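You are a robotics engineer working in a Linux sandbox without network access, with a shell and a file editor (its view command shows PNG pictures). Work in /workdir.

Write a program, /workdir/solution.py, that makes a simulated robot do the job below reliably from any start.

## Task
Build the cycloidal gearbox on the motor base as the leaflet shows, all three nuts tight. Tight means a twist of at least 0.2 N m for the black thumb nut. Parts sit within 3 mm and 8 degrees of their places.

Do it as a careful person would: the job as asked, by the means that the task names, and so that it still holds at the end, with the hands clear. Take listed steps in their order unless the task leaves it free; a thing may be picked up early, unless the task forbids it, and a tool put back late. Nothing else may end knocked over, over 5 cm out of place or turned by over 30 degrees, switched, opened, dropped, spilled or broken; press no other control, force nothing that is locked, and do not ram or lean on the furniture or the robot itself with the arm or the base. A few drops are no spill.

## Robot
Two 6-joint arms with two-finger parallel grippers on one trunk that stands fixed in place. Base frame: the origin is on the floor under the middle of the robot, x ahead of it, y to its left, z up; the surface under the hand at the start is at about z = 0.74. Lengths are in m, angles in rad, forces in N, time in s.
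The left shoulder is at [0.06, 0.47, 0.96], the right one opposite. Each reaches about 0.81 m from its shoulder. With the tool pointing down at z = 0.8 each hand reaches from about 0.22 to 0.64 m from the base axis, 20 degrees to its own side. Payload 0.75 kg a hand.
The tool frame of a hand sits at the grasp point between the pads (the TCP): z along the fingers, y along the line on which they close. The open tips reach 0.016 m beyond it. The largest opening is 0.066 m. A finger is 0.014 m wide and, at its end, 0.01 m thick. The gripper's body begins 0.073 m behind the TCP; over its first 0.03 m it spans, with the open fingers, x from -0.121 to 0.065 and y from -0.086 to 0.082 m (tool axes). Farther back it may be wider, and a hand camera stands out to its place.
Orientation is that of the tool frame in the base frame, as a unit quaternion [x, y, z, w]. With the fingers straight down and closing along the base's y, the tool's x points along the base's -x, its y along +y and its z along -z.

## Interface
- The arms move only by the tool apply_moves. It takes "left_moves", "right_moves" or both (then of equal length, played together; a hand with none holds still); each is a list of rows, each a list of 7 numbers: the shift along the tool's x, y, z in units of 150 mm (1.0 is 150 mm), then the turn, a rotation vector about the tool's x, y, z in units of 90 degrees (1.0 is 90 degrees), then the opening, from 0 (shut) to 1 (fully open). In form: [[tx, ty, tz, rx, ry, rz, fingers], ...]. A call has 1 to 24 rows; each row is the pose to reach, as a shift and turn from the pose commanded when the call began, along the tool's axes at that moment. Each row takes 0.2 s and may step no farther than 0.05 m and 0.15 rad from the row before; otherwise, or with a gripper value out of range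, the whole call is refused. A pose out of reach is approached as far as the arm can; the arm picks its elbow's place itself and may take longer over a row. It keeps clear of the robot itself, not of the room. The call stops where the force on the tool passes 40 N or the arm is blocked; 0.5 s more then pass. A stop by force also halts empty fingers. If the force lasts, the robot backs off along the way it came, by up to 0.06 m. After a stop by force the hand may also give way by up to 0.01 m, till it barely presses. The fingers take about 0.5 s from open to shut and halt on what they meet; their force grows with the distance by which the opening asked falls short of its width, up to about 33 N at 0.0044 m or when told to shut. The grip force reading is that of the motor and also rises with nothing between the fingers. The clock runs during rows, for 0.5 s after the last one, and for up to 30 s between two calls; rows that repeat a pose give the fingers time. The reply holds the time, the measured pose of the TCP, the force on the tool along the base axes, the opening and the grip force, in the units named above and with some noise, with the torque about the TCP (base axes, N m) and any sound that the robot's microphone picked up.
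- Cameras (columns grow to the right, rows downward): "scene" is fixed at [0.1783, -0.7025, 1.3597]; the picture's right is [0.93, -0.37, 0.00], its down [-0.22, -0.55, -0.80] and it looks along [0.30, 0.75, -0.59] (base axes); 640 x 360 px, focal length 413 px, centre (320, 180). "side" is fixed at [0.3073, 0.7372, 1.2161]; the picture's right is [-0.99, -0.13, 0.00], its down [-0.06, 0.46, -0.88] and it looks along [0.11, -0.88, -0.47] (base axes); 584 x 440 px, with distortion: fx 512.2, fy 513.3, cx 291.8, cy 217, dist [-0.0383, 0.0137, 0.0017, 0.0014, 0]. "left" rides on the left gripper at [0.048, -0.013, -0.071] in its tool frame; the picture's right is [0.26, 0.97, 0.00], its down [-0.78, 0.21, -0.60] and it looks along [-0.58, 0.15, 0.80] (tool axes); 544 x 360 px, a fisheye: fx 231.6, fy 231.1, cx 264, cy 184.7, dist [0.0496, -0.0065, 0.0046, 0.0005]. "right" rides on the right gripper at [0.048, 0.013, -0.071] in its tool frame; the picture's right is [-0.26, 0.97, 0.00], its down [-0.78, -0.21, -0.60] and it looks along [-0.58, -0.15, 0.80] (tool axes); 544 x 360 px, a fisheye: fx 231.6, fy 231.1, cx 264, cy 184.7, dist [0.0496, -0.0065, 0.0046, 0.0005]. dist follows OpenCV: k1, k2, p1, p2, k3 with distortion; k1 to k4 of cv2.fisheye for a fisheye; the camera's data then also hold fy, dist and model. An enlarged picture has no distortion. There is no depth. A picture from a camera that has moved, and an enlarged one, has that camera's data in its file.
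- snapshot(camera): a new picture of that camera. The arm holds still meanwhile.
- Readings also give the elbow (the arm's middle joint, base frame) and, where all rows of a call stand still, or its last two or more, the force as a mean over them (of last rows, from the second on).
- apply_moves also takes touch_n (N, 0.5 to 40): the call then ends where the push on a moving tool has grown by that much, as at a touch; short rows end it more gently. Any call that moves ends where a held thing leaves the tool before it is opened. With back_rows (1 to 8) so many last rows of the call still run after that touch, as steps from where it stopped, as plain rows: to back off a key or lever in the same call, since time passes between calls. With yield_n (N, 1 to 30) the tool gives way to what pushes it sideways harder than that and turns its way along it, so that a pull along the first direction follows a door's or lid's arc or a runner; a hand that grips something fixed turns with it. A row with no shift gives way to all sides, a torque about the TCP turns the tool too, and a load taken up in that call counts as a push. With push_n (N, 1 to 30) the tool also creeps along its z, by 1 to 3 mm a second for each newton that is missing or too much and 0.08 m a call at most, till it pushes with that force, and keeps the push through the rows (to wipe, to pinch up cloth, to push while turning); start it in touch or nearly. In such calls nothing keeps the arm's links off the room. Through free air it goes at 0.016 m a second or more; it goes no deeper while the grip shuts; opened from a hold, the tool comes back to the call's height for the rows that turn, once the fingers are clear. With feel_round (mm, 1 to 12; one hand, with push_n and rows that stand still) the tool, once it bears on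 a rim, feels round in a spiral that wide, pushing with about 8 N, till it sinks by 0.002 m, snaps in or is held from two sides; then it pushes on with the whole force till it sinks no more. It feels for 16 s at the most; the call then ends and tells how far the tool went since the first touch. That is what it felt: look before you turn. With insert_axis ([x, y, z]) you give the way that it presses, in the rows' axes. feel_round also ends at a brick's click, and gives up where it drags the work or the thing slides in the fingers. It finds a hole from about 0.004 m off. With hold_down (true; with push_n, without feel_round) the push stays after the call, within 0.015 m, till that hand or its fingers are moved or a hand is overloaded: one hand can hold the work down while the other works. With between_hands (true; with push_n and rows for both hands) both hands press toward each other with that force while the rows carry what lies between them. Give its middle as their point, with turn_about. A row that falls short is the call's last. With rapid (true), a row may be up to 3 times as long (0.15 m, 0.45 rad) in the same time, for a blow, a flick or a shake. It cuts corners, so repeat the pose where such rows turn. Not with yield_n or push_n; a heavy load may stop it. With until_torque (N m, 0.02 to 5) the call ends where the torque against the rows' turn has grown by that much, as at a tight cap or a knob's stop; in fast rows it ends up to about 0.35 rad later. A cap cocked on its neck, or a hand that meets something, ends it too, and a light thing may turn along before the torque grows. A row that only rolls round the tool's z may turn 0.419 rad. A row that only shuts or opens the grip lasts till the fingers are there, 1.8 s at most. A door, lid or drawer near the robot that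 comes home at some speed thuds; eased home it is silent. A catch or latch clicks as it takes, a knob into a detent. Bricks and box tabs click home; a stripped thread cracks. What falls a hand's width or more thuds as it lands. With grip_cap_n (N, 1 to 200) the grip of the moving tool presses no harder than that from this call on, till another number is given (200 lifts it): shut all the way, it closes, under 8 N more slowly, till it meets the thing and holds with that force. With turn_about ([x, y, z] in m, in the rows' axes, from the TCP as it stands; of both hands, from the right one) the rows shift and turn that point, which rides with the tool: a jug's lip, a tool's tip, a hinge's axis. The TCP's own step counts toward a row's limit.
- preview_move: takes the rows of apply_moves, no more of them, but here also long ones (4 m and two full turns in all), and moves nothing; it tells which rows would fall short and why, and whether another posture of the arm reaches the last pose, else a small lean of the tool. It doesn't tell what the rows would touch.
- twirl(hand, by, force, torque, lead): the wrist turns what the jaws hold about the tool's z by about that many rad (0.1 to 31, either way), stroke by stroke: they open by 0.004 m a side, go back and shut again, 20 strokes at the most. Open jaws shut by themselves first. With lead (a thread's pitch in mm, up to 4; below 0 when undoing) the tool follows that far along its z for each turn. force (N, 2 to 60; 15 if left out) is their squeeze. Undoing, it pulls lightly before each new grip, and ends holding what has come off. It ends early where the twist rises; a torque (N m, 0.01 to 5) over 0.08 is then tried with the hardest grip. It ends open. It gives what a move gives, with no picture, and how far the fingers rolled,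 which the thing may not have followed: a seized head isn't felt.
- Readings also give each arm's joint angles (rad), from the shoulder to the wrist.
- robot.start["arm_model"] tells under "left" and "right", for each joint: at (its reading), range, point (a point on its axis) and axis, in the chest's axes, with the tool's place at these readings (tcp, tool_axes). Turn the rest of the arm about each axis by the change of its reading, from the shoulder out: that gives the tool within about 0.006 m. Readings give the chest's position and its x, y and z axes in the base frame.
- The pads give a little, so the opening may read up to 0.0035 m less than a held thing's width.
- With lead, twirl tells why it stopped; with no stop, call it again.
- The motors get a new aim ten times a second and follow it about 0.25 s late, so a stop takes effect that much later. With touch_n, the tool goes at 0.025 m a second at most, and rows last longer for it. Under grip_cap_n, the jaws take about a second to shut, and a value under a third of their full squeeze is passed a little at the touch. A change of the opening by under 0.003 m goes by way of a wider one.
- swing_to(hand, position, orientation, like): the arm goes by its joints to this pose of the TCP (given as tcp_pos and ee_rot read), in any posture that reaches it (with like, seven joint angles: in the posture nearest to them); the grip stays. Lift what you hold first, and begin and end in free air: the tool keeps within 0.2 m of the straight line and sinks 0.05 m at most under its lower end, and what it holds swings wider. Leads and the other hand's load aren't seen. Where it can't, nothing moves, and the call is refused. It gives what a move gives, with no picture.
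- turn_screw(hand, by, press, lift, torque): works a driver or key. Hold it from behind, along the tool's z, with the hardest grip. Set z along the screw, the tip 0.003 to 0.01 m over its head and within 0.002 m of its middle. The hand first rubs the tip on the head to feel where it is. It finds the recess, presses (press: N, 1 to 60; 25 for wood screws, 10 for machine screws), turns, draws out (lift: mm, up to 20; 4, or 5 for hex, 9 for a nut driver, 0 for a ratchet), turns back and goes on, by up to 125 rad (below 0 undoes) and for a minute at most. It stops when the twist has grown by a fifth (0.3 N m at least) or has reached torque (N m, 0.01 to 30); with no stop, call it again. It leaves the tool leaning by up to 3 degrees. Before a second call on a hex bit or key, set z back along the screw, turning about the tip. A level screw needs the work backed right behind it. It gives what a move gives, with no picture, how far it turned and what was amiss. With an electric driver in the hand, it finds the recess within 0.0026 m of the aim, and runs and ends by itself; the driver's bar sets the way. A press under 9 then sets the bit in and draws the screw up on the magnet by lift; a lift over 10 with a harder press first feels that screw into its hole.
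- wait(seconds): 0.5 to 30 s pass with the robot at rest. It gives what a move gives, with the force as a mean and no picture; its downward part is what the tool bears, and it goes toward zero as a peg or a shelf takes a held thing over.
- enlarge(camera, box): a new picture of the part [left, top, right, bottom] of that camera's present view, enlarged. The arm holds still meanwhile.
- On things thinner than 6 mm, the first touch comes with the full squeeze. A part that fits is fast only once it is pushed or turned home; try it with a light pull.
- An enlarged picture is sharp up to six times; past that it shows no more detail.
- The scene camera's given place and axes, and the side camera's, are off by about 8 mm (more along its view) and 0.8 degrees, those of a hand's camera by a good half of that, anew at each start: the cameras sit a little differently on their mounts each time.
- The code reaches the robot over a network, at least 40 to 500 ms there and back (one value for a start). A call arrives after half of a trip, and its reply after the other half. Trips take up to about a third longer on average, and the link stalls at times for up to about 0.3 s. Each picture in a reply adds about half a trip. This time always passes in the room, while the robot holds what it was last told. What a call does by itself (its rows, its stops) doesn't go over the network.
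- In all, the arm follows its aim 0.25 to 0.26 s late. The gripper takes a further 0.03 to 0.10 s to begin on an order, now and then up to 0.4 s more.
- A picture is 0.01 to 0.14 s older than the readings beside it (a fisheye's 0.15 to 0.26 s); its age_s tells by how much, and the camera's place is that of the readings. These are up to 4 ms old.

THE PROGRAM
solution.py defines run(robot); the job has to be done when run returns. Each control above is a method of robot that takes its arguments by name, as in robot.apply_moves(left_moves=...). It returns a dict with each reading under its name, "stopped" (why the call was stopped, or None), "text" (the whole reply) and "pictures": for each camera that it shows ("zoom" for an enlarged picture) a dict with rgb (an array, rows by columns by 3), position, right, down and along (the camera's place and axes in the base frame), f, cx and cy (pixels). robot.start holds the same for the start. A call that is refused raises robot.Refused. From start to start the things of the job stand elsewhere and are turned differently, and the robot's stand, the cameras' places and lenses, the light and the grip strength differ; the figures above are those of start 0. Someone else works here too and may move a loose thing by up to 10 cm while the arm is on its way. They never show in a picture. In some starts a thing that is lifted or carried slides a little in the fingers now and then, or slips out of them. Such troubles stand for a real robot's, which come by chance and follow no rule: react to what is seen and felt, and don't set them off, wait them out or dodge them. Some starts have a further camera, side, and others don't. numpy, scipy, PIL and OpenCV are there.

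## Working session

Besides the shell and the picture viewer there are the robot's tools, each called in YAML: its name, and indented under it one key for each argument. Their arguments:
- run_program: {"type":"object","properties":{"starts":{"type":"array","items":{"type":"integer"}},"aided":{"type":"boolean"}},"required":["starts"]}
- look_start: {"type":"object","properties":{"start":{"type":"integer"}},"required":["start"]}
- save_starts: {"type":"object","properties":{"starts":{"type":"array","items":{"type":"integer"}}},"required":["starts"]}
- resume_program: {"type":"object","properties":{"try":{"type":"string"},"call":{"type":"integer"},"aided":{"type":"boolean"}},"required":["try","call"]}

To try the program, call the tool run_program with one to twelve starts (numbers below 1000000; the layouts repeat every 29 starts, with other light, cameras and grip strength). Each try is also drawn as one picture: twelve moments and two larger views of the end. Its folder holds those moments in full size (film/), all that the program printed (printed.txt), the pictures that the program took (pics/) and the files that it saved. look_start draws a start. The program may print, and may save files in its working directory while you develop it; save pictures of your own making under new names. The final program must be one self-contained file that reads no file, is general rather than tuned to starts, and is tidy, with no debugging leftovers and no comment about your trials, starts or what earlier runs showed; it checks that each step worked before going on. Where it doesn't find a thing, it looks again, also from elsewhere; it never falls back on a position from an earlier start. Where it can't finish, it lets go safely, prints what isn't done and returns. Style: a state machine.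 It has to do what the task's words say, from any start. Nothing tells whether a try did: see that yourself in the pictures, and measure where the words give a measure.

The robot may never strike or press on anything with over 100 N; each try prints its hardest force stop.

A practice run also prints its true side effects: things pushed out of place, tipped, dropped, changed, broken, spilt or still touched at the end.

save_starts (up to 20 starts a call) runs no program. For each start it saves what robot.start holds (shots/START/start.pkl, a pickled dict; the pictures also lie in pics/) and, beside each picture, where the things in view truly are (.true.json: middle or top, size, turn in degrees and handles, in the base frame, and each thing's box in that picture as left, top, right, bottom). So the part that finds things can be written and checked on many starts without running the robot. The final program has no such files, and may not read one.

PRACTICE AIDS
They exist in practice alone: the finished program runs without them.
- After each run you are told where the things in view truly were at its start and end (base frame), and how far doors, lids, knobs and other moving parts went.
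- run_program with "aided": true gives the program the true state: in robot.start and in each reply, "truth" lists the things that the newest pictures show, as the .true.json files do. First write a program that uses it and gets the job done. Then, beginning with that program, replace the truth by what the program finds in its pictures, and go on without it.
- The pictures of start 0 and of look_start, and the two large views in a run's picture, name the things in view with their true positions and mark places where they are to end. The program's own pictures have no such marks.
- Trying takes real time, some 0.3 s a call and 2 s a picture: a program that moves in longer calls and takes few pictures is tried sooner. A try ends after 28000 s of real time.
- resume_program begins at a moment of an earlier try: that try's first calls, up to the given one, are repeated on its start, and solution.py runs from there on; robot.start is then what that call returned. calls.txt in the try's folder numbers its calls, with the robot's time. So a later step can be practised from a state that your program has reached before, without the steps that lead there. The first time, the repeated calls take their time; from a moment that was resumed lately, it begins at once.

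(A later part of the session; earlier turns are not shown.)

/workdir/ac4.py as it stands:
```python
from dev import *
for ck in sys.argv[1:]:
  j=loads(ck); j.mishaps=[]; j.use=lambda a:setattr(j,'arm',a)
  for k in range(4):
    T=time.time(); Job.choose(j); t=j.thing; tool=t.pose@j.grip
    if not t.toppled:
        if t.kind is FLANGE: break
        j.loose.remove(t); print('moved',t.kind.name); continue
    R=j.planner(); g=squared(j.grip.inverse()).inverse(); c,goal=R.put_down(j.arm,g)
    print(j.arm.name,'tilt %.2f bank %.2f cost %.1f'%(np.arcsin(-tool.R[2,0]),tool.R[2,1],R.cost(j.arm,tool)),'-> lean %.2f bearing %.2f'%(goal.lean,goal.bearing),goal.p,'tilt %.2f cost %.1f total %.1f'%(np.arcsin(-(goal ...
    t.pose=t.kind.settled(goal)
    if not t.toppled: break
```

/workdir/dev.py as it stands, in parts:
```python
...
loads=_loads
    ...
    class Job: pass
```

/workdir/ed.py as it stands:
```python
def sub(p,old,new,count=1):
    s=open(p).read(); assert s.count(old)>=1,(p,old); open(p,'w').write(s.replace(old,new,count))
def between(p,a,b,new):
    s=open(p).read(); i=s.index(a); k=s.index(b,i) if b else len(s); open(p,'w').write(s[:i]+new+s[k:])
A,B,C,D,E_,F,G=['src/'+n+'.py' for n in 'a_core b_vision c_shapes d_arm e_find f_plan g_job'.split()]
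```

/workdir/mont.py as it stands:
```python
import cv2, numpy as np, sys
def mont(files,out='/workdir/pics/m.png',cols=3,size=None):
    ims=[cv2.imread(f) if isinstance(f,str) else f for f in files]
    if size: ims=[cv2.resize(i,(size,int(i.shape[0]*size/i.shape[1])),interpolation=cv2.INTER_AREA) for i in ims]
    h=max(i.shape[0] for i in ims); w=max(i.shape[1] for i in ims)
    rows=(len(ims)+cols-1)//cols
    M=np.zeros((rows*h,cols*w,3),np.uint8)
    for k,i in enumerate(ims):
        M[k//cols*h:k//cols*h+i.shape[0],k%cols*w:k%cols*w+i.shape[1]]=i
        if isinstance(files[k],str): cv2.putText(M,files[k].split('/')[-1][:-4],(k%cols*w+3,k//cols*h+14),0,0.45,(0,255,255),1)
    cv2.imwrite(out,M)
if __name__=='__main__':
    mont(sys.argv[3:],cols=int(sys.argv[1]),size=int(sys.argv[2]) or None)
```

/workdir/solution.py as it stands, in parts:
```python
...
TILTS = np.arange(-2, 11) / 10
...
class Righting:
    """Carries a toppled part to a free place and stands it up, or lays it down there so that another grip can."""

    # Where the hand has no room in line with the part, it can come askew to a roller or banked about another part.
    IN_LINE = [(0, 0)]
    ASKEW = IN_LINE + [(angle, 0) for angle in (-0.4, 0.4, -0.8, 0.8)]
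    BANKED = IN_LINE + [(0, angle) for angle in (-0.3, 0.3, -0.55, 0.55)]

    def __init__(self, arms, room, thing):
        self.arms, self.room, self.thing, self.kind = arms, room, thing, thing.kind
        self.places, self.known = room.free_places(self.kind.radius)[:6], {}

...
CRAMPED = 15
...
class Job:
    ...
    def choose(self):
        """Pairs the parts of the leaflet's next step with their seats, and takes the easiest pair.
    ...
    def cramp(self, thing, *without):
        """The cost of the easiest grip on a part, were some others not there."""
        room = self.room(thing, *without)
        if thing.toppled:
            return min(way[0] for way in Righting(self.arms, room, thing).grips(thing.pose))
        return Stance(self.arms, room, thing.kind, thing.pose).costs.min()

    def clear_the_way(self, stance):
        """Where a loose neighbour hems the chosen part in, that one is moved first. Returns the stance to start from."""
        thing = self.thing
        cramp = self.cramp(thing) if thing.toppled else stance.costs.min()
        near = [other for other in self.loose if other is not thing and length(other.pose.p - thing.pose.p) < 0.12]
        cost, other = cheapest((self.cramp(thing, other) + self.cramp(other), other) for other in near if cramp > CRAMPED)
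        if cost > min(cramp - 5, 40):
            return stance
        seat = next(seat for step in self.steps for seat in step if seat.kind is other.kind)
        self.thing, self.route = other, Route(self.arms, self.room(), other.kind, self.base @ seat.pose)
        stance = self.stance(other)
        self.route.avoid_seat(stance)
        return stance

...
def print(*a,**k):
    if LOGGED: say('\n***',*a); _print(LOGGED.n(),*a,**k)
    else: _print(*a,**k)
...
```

```bash
cd /workdir; sed -E 's/look 0\.[0-3][0-9]( L[0-9.]+)? \([^)]*\) //g' runs/049_start30/trace.txt | cut -c1-330; for f in src/*.py; do awk -v f=$f 'length>120{print f":"NR": "$0}' $f; done
```

```text
0 t0 choose plan right tilt 0.02 cost 6.0 
  1 t32 approach nut [ 0.562 -0.208] look 0.81 (1.1,-0.6,0.4,0.0) look 0.80 (-0.1,0.6,0.3,0.0) look 0.74 L0.70 (-2.4,1.2,-2.6,3.4) look 0.49 L0.82 (-0.8,0.1,0.6,-19.6) look 0.49 L1.56 (0.2,1.1,-1.6,37.1) look 0.43 L3.01 (-0.1,-0.6,3.7,-0.7) plan right tilt 0.01 cost 7.4 
  4 t49 take go (0.8,0.2,-0.8) look 0.85 (-0.5,0.3,0.5,0.0) go (-0.7,-0.2,-1.9) w24.2 go (-1.2,0.6,-1.6) 
  9 t65 bring hand 0.85 (0.1,-0.3,0.3,5.3,0.0) stop 
  12 t79 set_down hand 0.84 (-0.1,0.0,0.1,-0.9,0.0) go (-0.1,-0.4,-0.3) go (0.1,0.0,-0.6) go (0.4,0.2,0.0) go (0.8,0.5,0.4) go (1.0,0.7,4.4) w38.4 go (-0.5,-0.8,-1.3) 
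20 t99 choose rplan right tilt -0.02 bank 0.27 skew 0.00 cost 2.8 
  20 t107 approach flange [ 0.531 -0.242] 
*** Setback: the flange is not where it was seen 
  23 t126 recover 
  26 t134 survey 
  61 t229 search_gearbox ongear 0.31/956 (0.2,-1.7,10.9) lean 0.05 
  61 t345 take_stock [('co', 0.599, -0.317), ('flL', 0.413, -0.046), ('nu', 0.334, -0.109), ('nu', 0.46, -0.323), ('nu', 0.342, -0.329)] 
61 t375 choose rplan left tilt -0.68 bank -0.27 skew 0.00 cost 2.1 
  61 t386 approach flange [ 0.413 -0.046] look 0.78 L1.99 (0.5,2.8,0.3,-125.5) look 0.78 L1.99 (-0.5,0.2,0.4,-114.8) rplan left tilt -0.68 bank -0.27 skew -0.00 cost 2.2 
  65 t425 take go (-3.6,-0.5,-4.1) look 0.84 L1.98 (-0.1,0.5,-0.9,0.3) go (-1.6,-2.1,2.5) go (-1.4,-2.3,2.4) go (-2.6,-4.4,4.5) w18.6 go (0.7,1.7,-7.3) 
  72 t444 bring hand 0.83 (-0.1,0.4,0.2,3.6,21.6) rput lean 0.20 [0.447 0.069 0.743] tilt 1.08 cost 2.0 
  75 t457 set_down hand 0.81 (0.0,-0.1,0.1,-0.4,-2.9) go (-3.4,-1.0,-5.8) go (-2.9,-2.2,-4.7) go (-2.6,-2.2,-0.7) go (-2.1,-2.1,-0.3) go (-0.6,-4.6,3.6) w31.5 go (-0.7,0.0,-4.7) 
83 t474 choose plan right tilt 0.44 cost 0.6 
  85 t485 approach flange [0.453 0.071] look 0.80 (-4.8,-7.9,-0.2,-15.4) look 0.80 (0.0,-0.7,-0.2,892.1) plan right tilt 0.40 cost 0.5 
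  88 t496 take go (-0.0,-1.8,-2.4) look 0.82 (-0.2,-0.0,-0.2,-0.9) go (-0.3,-0.0,-0.9) w18.7 go (-0.8,-0.4,-3.6) 
  93 t508 bring hand 0.74 (0.1,-0.1,-0.1,6.2,-2.8) seat 0.4 
  96 t518 insert hand 0.75 (0.1,0.0,0.1,3.0,0.1) base 0.67/1278 (0.2,-0.0,1.3,1.3) off (-1.0,-0.9,63.2,-6.4,-3.4,1.0) go (0.0,-0.8,0.1) base 0.67/1032 (-0.3,-0.2,1.1,-1.4) off (0.4,-1.0,27.3,-4.3,-3.8,1.6) go (0.7,-1.3,-0.4) go (0.4,-0.4,-0.6) go (-0.2,-0.2,-0.3) go (-0.3,-0.4,-0.4) go (0.3,-0.1,0.4) go (0.4,-0.1,2.5) hand 0.80 
  108 t553 inspect base 0.53/1560 (0.1,0.2,0.9,0.4) seated 0.81 (0.1,-0.3,-0.0,6.7) 
*** BUILT 
  109 t556 finish 
*** The gearbox is built and its three nuts are tight. 
*** calls 110 real 561 s 
src/f_plan.py:211:             for arm, heading, tilt, (skew, bank) in itertools.product(self.arms, headings, np.arange(-7, 10) / 10, slants):
src/g_job.py:466:         """Where a loose neighbour hems the chosen part in, that one is moved first. Returns the stance to start from."""
src/g_job.py:470:         cost, other = cheapest((self.cramp(thing, other) + self.cramp(other), other) for other in near if cramp > CRAMPED)
```

```bash
cd /workdir && python3 - <<'E'
from ed import *
sub(F,'''            for arm, heading, tilt, (skew, bank) in itertools.product(self.arms, headings, np.arange(-7, 10) / 10, slants):''',
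'''            for arm, heading, tilt, (skew, bank) in itertools.product(self.arms, headings, self.TILTS, slants):''')
sub(F,'''    # Where the hand has no room in line''','''    TILTS = np.arange(-7, 10) / 10
    # Where the hand has no room in line''')
sub(G,"Where a loose neighbour hems the chosen part in, that one is moved first. Returns the stance to start from.","Where a loose neighbour hems the chosen part in, that one is moved first. Returns the stance to grip.")
sub(G,"self.cramp(other), other) for other in near if cramp > CRAMPED)","self.cramp(other), other)\n                               for other in near if cramp > CRAMPED)")
sub(G,'''if cost > min(cramp - 5, 40):''','''if cost >= min(cramp - 5, 40):''')
E
for f in src/*.py; do awk -v f=$f 'length>120{print f":"NR": "$0}' $f; done
(timeout 100 python3 ac4.py runs/047_start30/ck_363.pkl > /tmp/2.txt 2>&1 & timeout 100 python3 - <<'E'
from dev import *
for ck in ('runs/047_start28/ck_61.pkl','runs/047_start30/ck_81.pkl','runs/047_start30/ck_313.pkl'):
    j=loads(ck); j.use=lambda a:setattr(j,'arm',a); T=time.time(); print(Job.choose(j).__name__,j.thing.kind.name,j.arm.name,time.time()-T)
E
wait; cat /tmp/2.txt); cp -r src old/src_ctx12b; cat src/[a-h]_*.py > solution.py; python3 -m py_compile solution.py; grep -nE "open\(|pickle|truth|import " solution.py; md5sum solution.py
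```

```text
approach cam left 3.144224166870117
approach cam right 2.464570999145508
approach flange right 1.3924789428710938
moved nut
right tilt -0.02 bank 0.27 cost 2.8 -> lean 1.98 bearing 1.75 [ 0.3173 -0.2145  0.7709] tilt -0.00 cost 0.1 total 7.3 15 s
right tilt 0.80 bank 0.00 cost 1.0 -> lean 0.20 bearing -1.05 [ 0.33   -0.1043  0.743 ] tilt -0.98 cost 1.1 total 3.1 5 s
7:import copy
8:import itertools
10:import cv2
11:import numpy as np
12:from scipy.optimize import least_squares, linear_sum_assignment, minimize
13:from scipy.spatial import ConvexHull
14:from scipy.spatial.transform import Rotation
a74ff55bc45ba2f8e8461d80ff862d85  solution.py
```

run_program:
  starts: [32,33,34,35]

```text
start 32: the program ran to its end; ended at 2388 s after 1067 calls; force stops 10, the hardest at 40 N; side effects: none; picture: runs/050_start32/film.png
truly, at the start (base frame, m): brass cam middle [0.403, -0.237, 0.751], turned 160.0 degrees; steel roller middle [0.364, 0.032, 0.758], turned 139.0 degrees; steel roller middle [0.424, 0.168, 0.758], turned 12.0 degrees; steel roller middle [0.452, 0.088, 0.758], turned 79.0 degrees; steel roller middle [0.444, -0.163, 0.758], turned -82.0 degrees; steel roller middle [0.404, -0.123, 0.758], turned 2.0 degrees; steel roller middle [0.317, -0.119, 0.758], turned -3.0 degrees; steel roller middle [0.287, 0.174, 0.758], turned 101.0 degrees; green lobed disc middle [0.477, 0.286, 0.751], turned -12.0 degrees; purple output flange middle [0.576, 0.062, 0.768], turned -41.0 degrees; clear cover middle [0.682, -0.217, 0.75], turned -162.0 degrees; black thumb nut middle [0.57, -0.127, 0.748], turned -32.0 degrees; black thumb nut middle [0.349, -0.051, 0.748], turned 74.0 degrees; black thumb nut middle [0.523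, -0.18, 0.748], turned -4.0 degrees; roller holder middle [0.34, 0.17, 0.749], turned -90.0 degrees; motor base middle [0.455, -0.02, 0.795], turned -90.0 degrees
truly, at the end (base frame, m): brass cam middle [0.45, -0.022, 0.815], turned -89.0 degrees; steel roller middle [0.462, 0.01, 0.812], turned 149.0 degrees; steel roller middle [0.417, -0.015, 0.812], turned 11.0 degrees; steel roller middle [0.481, -0.012, 0.812], turned 59.0 degrees; steel roller middle [0.476, -0.04, 0.812], turned -76.0 degrees; steel roller middle [0.451, -0.054, 0.812], turned 8.0 degrees; steel roller middle [0.425, -0.042, 0.812], turned -5.0 degrees; steel roller middle [0.434, 0.008, 0.812], turned 57.0 degrees; green lobed disc middle [0.449, -0.022, 0.815], turned -147.0 degrees; purple output flange middle [0.449, -0.02, 0.834], turned -26.0 degrees; clear cover middle [0.462, -0.02, 0.842], turned -87.0 degrees; black thumb nut middle [0.423, -0.072, 0.846], turned -65.0 degrees; black thumb nut middle [0.418, 0.028, 0.846], turned -9.0 degrees; black thumb nut middle [0.481, -0.11, 0.748], turned -11.0 degrees; gripper finger middle [0.545, 0.369, 0.781], turned -90.0 degrees; orange fingertip middle [0.435, 0.37, 0.753], turned -90.0 degrees
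mm short of its seat
Setback: stopped in row 6 (left hand): the held thing left the tool; the commanded pose is now the measured one
Setback: the nut is not where it was seen
A nut is tight, at a twist of 0.31 N m.
A nut is tight, at a twist of 0.34 N m.
Setback: no nut is found
Setback: stopped in row 6 (right hand): the held thing left the tool; the commanded pose is now the measured one
Setback: stopped in row 6 (right hand): the held thing left the tool; the commanded pose is now the measured one
Setback: the nut looks different from each side
Setback: stopped in row 6 (right hand): the held thing left the tool; the commanded pose is now the measured one
Setback: stopped in row 6 (right hand): the held thing left the tool; the commanded pose is now the measured one
Setback: stopped in row 7 (left hand): the force on the tool passed its limit at 40 N (the readings are from after the stop); the commanded pose is now the measured one
Setback: stopped in row 1 (left hand): the force on the tool passed its limit at 40 N (the readings are from after the stop); the commanded pose is now the measured one
Setback: stopped in row 1 (left hand): the force on the tool passed its limit at 40 N (the readings are from after the stop); the commanded pose is now the measured one
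Setback: stopped in row 1 (left hand): the force on the tool passed its limit at 40 N (the readings are from after the stop); the commanded pose is now the measured one
Setback: stopped in row 1 (left hand): the force on the tool passed its limit at 40 N (the readings are from after the stop); the commanded pose is now the measured one
Setback: stopped (left hand): the force on the tool passed its limit at 40 N (the readings are from after the stop); the commanded pose is now the measured one
Setback: stopped in row 1 (left hand): the force on the tool passed its limit at 40 N (the readings are from after the stop); the commanded pose is now the measured one
While stopping: stopped in row 1 (left hand): the force on the tool passed its limit at 40 N (the readings are from after the stop); the commanded pose is now the measured one
While stopping: stopped in row 1 (left hand): the force on the tool passed its limit at 40 N (the readings are from after the stop); the commanded pose is now the measured one
While stopping: stopped in row 9 (left hand): the force on the tool passed its limit at 40 N (the readings are from after the stop); the commanded pose is now the measured one
Not done: 1 x nut

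start 33: the program ran to its end; ended at 2194 s after 1076 calls; force stops 0; side effects: none; picture: runs/050_start33/film.png
truly, at the start (base frame, m): brass cam middle [0.573, 0.141, 0.751], turned 81.0 degrees; steel roller middle [0.385, 0.365, 0.758], turned -28.0 degrees; steel roller middle [0.613, 0.195, 0.758], turned 159.0 degrees; steel roller middle [0.289, -0.067, 0.758], turned -149.0 degrees; steel roller middle [0.571, -0.014, 0.758], turned 80.0 degrees; steel roller middle [0.275, -0.004, 0.758], turned 80.0 degrees; steel roller middle [0.321, -0.004, 0.758], turned 91.0 degrees; steel roller middle [0.353, 0.375, 0.758], turned 104.0 degrees; green lobed disc middle [0.434, 0.183, 0.751], turned 71.0 degrees; purple output flange middle [0.526, 0.261, 0.768], turned -142.0 degrees; clear cover middle [0.56, -0.186, 0.75], turned 176.0 degrees; black thumb nut middle [0.484, -0.078, 0.748], turned -164.0 degrees; black thumb nut middle [0.323, 0.105, 0.748], turned -167.0 degrees; black thumb nut middle [0.434, -0.239, 0.748], turned 98.0 degrees; motor base middle [0.455, 0.03, 0.795], turned -90.0 degrees; roller holder middle [0.34, 0.22, 0.749], turned -90.0 degrees
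truly, at the end (base frame, m): brass cam middle [0.458, 0.03, 0.815], turned -89.0 degrees; steel roller middle [0.49, 0.039, 0.812], turned -67.0 degrees; steel roller middle [0.433, 0.01, 0.812], turned 131.0 degrees; steel roller middle [0.426, 0.038, 0.812], turned -127.0 degrees; steel roller middle [0.484, 0.012, 0.812], turned 80.0 degrees; steel roller middle [0.443, 0.061, 0.812], turned 122.0 degrees; steel roller middle [0.472, 0.061, 0.812], turned 131.0 degrees; steel roller middle [0.459, -0.002, 0.812], turned 37.0 degrees; green lobed disc middle [0.458, 0.029, 0.815], turned 31.0 degrees; purple output flange middle [0.458, 0.032, 0.834], turned -148.0 degrees; clear cover middle [0.471, 0.032, 0.842], turned -89.0 degrees; black thumb nut middle [0.516, 0.032, 0.846], turned -170.0 degrees; black thumb nut middle [0.428, 0.081, 0.846], turned 162.0 degrees; black thumb nut middle [0.43, -0.019, 0.846], turned 48.0 degrees; brass collet middle [0.335, -0.44, 0.766], turned -90.0 degrees; blue lock pin middle [0.33, 0.508, 0.755], turned -90.0 degrees
A nut is tight, at a twist of 0.28 N m.
A nut is tight, at a twist of 0.34 N m.
A nut is tight, at a twist of 0.30 N m.
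The gearbox is built and its three nuts are tight.

start 34: the program ran to its end; ended at 1335 s after 685 calls; force stops 0; side effects: none; picture: runs/050_start34/film.png
truly, at the start (base frame, m): brass cam middle [0.372, 0.228, 0.751], turned -116.0 degrees; steel roller middle [0.509, 0.149, 0.758], turned -20.0 degrees; steel roller middle [0.446, 0.073, 0.758], turned -12.0 degrees; steel roller middle [0.321, -0.185, 0.758], turned 49.0 degrees; steel roller middle [0.279, 0.043, 0.758], turned -33.0 degrees; steel roller middle [0.321, -0.146, 0.758], turned -101.0 degrees; steel roller middle [0.267, -0.067, 0.758], turned 82.0 degrees; steel roller middle [0.598, 0.134, 0.758], turned 114.0 degrees; green lobed disc middle [0.443, 0.188, 0.751], turned 30.0 degrees; purple output flange middle [0.576, -0.059, 0.768], turned 2.0 degrees; clear cover middle [0.501, -0.294, 0.75], turned 139.0 degrees; black thumb nut middle [0.38, -0.357, 0.748], turned -121.0 degrees; black thumb nut middle [0.306, -0.004, 0.748], turned 167.0 degrees; black thumb nut middle [0.342, -0.099, 0.748], turned 129.0 degrees; roller holder middle [0.34, 0.12, 0.749], turned -90.0 degrees; motor base middle [0.455, -0.07, 0.795], turned -90.0 degrees
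truly, at the end (base frame, m): brass cam middle [0.457, -0.071, 0.815], turned -93.0 degrees; steel roller middle [0.445, -0.038, 0.812], turned -35.0 degrees; steel roller middle [0.473, -0.04, 0.812], turned 13.0 degrees; steel roller middle [0.43, -0.088, 0.812], turned 46.0 degrees; steel roller middle [0.489, -0.063, 0.812], turned -147.0 degrees; steel roller middle [0.482, -0.091, 0.812], turned -115.0 degrees; steel roller middle [0.455, -0.102, 0.812], turned 38.0 degrees; steel roller middle [0.425, -0.059, 0.812], turned 110.0 degrees; green lobed disc middle [0.458, -0.071, 0.815], turned -93.0 degrees; purple output flange middle [0.457, -0.069, 0.834], turned -33.0 degrees; clear cover middle [0.451, -0.079, 0.842], turned 146.0 degrees; black thumb nut middle [0.425, -0.117, 0.846], turned -150.0 degrees; black thumb nut middle [0.431, -0.017, 0.846], turned 94.0 degrees; black thumb nut middle [0.515, -0.072, 0.846], turned 36.0 degrees; blue lock pin middle [0.33, 0.408, 0.755], turned -90.0 degrees; blue lock pin middle [0.33, 0.452, 0.755], turned -90.0 degrees
A nut is tight, at a twist of 0.43 N m.
A nut is tight, at a twist of 0.43 N m.
A nut is tight, at a twist of 0.44 N m.
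The gearbox is built and its three nuts are tight.

start 35: the program ran to its end; ended at 1622 s after 811 calls; force stops 0; side effects: none; picture: runs/050_start35/film.png
truly, at the start (base frame, m): brass cam middle [0.577, 0.021, 0.751], turned 33.0 degrees; steel roller middle [0.266, 0.201, 0.758], turned 103.0 degrees; steel roller middle [0.277, 0.163, 0.758], turned -77.0 degrees; steel roller middle [0.554, 0.147, 0.758], turned 64.0 degrees; steel roller middle [0.429, 0.192, 0.758], turned -131.0 degrees; steel roller middle [0.262, -0.062, 0.758], turned 36.0 degrees; steel roller middle [0.427, 0.149, 0.758], turned -58.0 degrees; steel roller middle [0.615, 0.119, 0.758], turned -130.0 degrees; green lobed disc middle [0.422, 0.356, 0.751], turned -17.0 degrees; purple output flange middle [0.498, 0.273, 0.768], turned 25.0 degrees; clear cover middle [0.46, -0.141, 0.75], turned -145.0 degrees; black thumb nut middle [0.321, -0.049, 0.748], turned -29.0 degrees; black thumb nut middle [0.303, -0.266, 0.748], turned 50.0 degrees; black thumb nut middle [0.333, 0.09, 0.748], turned 154.0 degrees; roller holder middle [0.34, 0.22, 0.749], turned -90.0 degrees; motor base middle [0.455, 0.03, 0.795], turned -90.0 degrees
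truly, at the end (base frame, m): brass cam middle [0.463, 0.031, 0.815], turned -88.0 degrees; steel roller middle [0.431, 0.039, 0.812], turned 96.0 degrees; steel roller middle [0.448, 0.062, 0.812], turned -65.0 degrees; steel roller middle [0.495, 0.042, 0.812], turned 60.0 degrees; steel roller middle [0.476, 0.063, 0.812], turned -121.0 degrees; steel roller middle [0.465, 0.0, 0.812], turned 109.0 degrees; steel roller middle [0.439, 0.011, 0.812], turned -75.0 degrees; steel roller middle [0.49, 0.014, 0.812], turned -140.0 degrees; green lobed disc middle [0.464, 0.031, 0.815], turned 153.0 degrees; purple output flange middle [0.464, 0.033, 0.834], turned -27.0 degrees; clear cover middle [0.477, 0.034, 0.842], turned -87.0 degrees; black thumb nut middle [0.521, 0.036, 0.846], turned -44.0 degrees; black thumb nut middle [0.437, -0.019, 0.846], turned 85.0 degrees; black thumb nut middle [0.432, 0.082, 0.846], turned 125.0 degrees; brass collet middle [0.335, -0.44, 0.766], turned -90.0 degrees; blue lock pin middle [0.33, 0.508, 0.755], turned -90.0 degrees
Setback: the cam is not where it was seen
A nut is tight, at a twist of 0.40 N m.
A nut is tight, at a twist of 0.43 N m.
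A nut is tight, at a twist of 0.44 N m.
The gearbox is built and its three nuts are tight.
```

```bash
cd /workdir; md5sum solution.py; cat runs/050_start32/printed.txt | tail -50; wc -l runs/050_start32/calls.txt; ls runs/050_start32 runs/050_start32/film; ls runs/050_start32/pics | tail -20
```

```text
a74ff55bc45ba2f8e8461d80ff862d85  solution.py
Setback: the roller stops 16 mm short of its seat
Setback: stopped in row 6 (left hand): the held thing left the tool; the commanded pose is now the measured one
Setback: the nut is not where it was seen
A nut is tight, at a twist of 0.31 N m.
A nut is tight, at a twist of 0.34 N m.
Setback: no nut is found
Setback: stopped in row 6 (right hand): the held thing left the tool; the commanded pose is now the measured one
Setback: stopped in row 6 (right hand): the held thing left the tool; the commanded pose is now the measured one
Setback: the nut looks different from each side
Setback: stopped in row 6 (right hand): the held thing left the tool; the commanded pose is now the measured one
Setback: stopped in row 6 (right hand): the held thing left the tool; the commanded pose is now the measured one
Setback: stopped in row 7 (left hand): the force on the tool passed its limit at 40 N (the readings are from after the stop); the commanded pose is now the measured one
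Setback: stopped in row 1 (left hand): the force on the tool passed its limit at 40 N (the readings are from after the stop); the commanded pose is now the measured one
Setback: stopped in row 1 (left hand): the force on the tool passed its limit at 40 N (the readings are from after the stop); the commanded pose is now the measured one
Setback: stopped in row 1 (left hand): the force on the tool passed its limit at 40 N (the readings are from after the stop); the commanded pose is now the measured one
Setback: stopped in row 1 (left hand): the force on the tool passed its limit at 40 N (the readings are from after the stop); the commanded pose is now the measured one
Setback: stopped (left hand): the force on the tool passed its limit at 40 N (the readings are from after the stop); the commanded pose is now the measured one
Setback: stopped in row 1 (left hand): the force on the tool passed its limit at 40 N (the readings are from after the stop); the commanded pose is now the measured one
While stopping: stopped in row 1 (left hand): the force on the tool passed its limit at 40 N (the readings are from after the stop); the commanded pose is now the measured one
While stopping: stopped in row 1 (left hand): the force on the tool passed its limit at 40 N (the readings are from after the stop); the commanded pose is now the measured one
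While stopping: stopped in row 9 (left hand): the force on the tool passed its limit at 40 N (the readings are from after the stop); the commanded pose is now the measured one
Not done: 1 x nut
1067 runs/050_start32/calls.txt
runs/050_start32:
calls.txt
film
film.png
pics
printed.txt
solution.py

runs/050_start32/film:
00_0s.png
01_63s.png
02_108s.png
03_219s.png
04_340s.png
05_528s.png
06_754s.png
07_1129s.png
08_1323s.png
09_1629s.png
10_1979s.png
11_2388s.png
978_zoom.json
978_zoom.png
983_right.json
983_right.png
984_zoom.json
984_zoom.png
985_zoom.json
985_zoom.png
988_right.json
988_right.png
989_zoom.json
989_zoom.png
992_right.json
992_right.png
994_right.json
994_right.png
997_right.json
997_right.png
999_right.json
999_right.png
```

```bash
cd /workdir; tail -110 runs/050_start32/calls.txt | cut -c1-220
```

```text
958 2136.7 s apply_moves
959 2139.8 s apply_moves
960 2143.4 s apply_moves
961 2146.8 s apply_moves
962 2147.0 s enlarge
963 2155.1 s apply_moves
964 2155.2 s enlarge
965 2157.7 s apply_moves
966 2158.9 s apply_moves
967 2161.0 s apply_moves
968 2162.3 s wait
969 2163.7 s apply_moves
970 2165.0 s apply_moves
971 2166.0 s swing_to
972 2170.6 s apply_moves
973 2170.8 s snapshot
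974 2171.2 s enlarge
975 2172.3 s enlarge
976 2176.8 s apply_moves
977 2180.2 s apply_moves
978 2180.4 s snapshot
979 2180.7 s enlarge
980 2184.8 s apply_moves
981 2187.9 s apply_moves
982 2188.2 s snapshot
983 2191.6 s apply_moves
984 2191.8 s snapshot
985 2196.9 s apply_moves
986 2197.2 s snapshot
987 2200.8 s apply_moves
988 2201.1 s snapshot
989 2205.3 s apply_moves
990 2209.3 s apply_moves
991 2209.5 s snapshot
992 2209.8 s enlarge
993 2214.2 s apply_moves
994 2217.3 s apply_moves
995 2217.5 s snapshot
996 2217.8 s enlarge
997 2222.2 s apply_moves
998 2225.3 s apply_moves
999 2225.5 s snapshot
1000 2228.6 s apply_moves
1001 2228.8 s snapshot
1002 2233.8 s apply_moves
1003 2234.0 s snapshot
1004 2238.1 s apply_moves
1005 2238.3 s snapshot
1006 2272.5 s apply_moves
1007 2275.9 s apply_moves
1008 2278.8 s apply_moves
1009 2279.1 s enlarge
1010 2286.8 s apply_moves
1011 2287.1 s enlarge
1012 2293.8 s apply_moves
1013 2294.0 s enlarge
1014 2296.6 s apply_moves
1015 2297.7 s apply_moves
1016 2299.7 s apply_moves
1017 2300.9 s wait
1018 2302.0 s apply_moves
1019 2303.3 s apply_moves
1020 2304.4 s swing_to
1021 2307.9 s apply_moves
1022 2308.1 s snapshot
1023 2308.4 s enlarge
1024 2309.3 s enlarge
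1025 2313.5 s apply_moves
1026 2316.7 s apply_moves
1027 2316.8 s snapshot
1028 2317.2 s enlarge
1029 2321.1 s apply_moves
1030 2324.3 s apply_moves
1031 2324.5 s snapshot
1032 2327.9 s apply_moves
1033 2328.2 s snapshot
1034 2333.0 s apply_moves
1035 2333.2 s snapshot
1036 2337.5 s apply_moves
1037 2337.7 s snapshot
1038 2341.9 s apply_moves
1039 2345.8 s apply_moves
1040 2346.1 s snapshot
1041 2346.4 s enlarge
1042 2350.3 s apply_moves
1043 2353.4 s apply_moves
1044 2353.6 s snapshot
1045 2353.9 s enlarge
1046 2358.0 s apply_moves
1047 2361.1 s apply_moves
1048 2361.3 s snapshot
1049 2364.8 s apply_moves
1050 2365.0 s snapshot
1051 2367.1 s apply_moves
1052 2368.3 s wait
1053 2370.0 s apply_moves
1054 2371.2 s wait
1055 2372.6 s apply_moves
1056 2373.8 s wait
1057 2374.9 s apply_moves
1058 2376.2 s wait
1059 2377.4 s apply_moves
1060 2378.4 s wait
1061 2379.6 s wait
1062 2380.7 s apply_moves
1063 2381.9 s wait
1064 2383.1 s apply_moves
1065 2384.3 s wait
1066 2385.9 s apply_moves
1067 2388.3 s apply_moves
```

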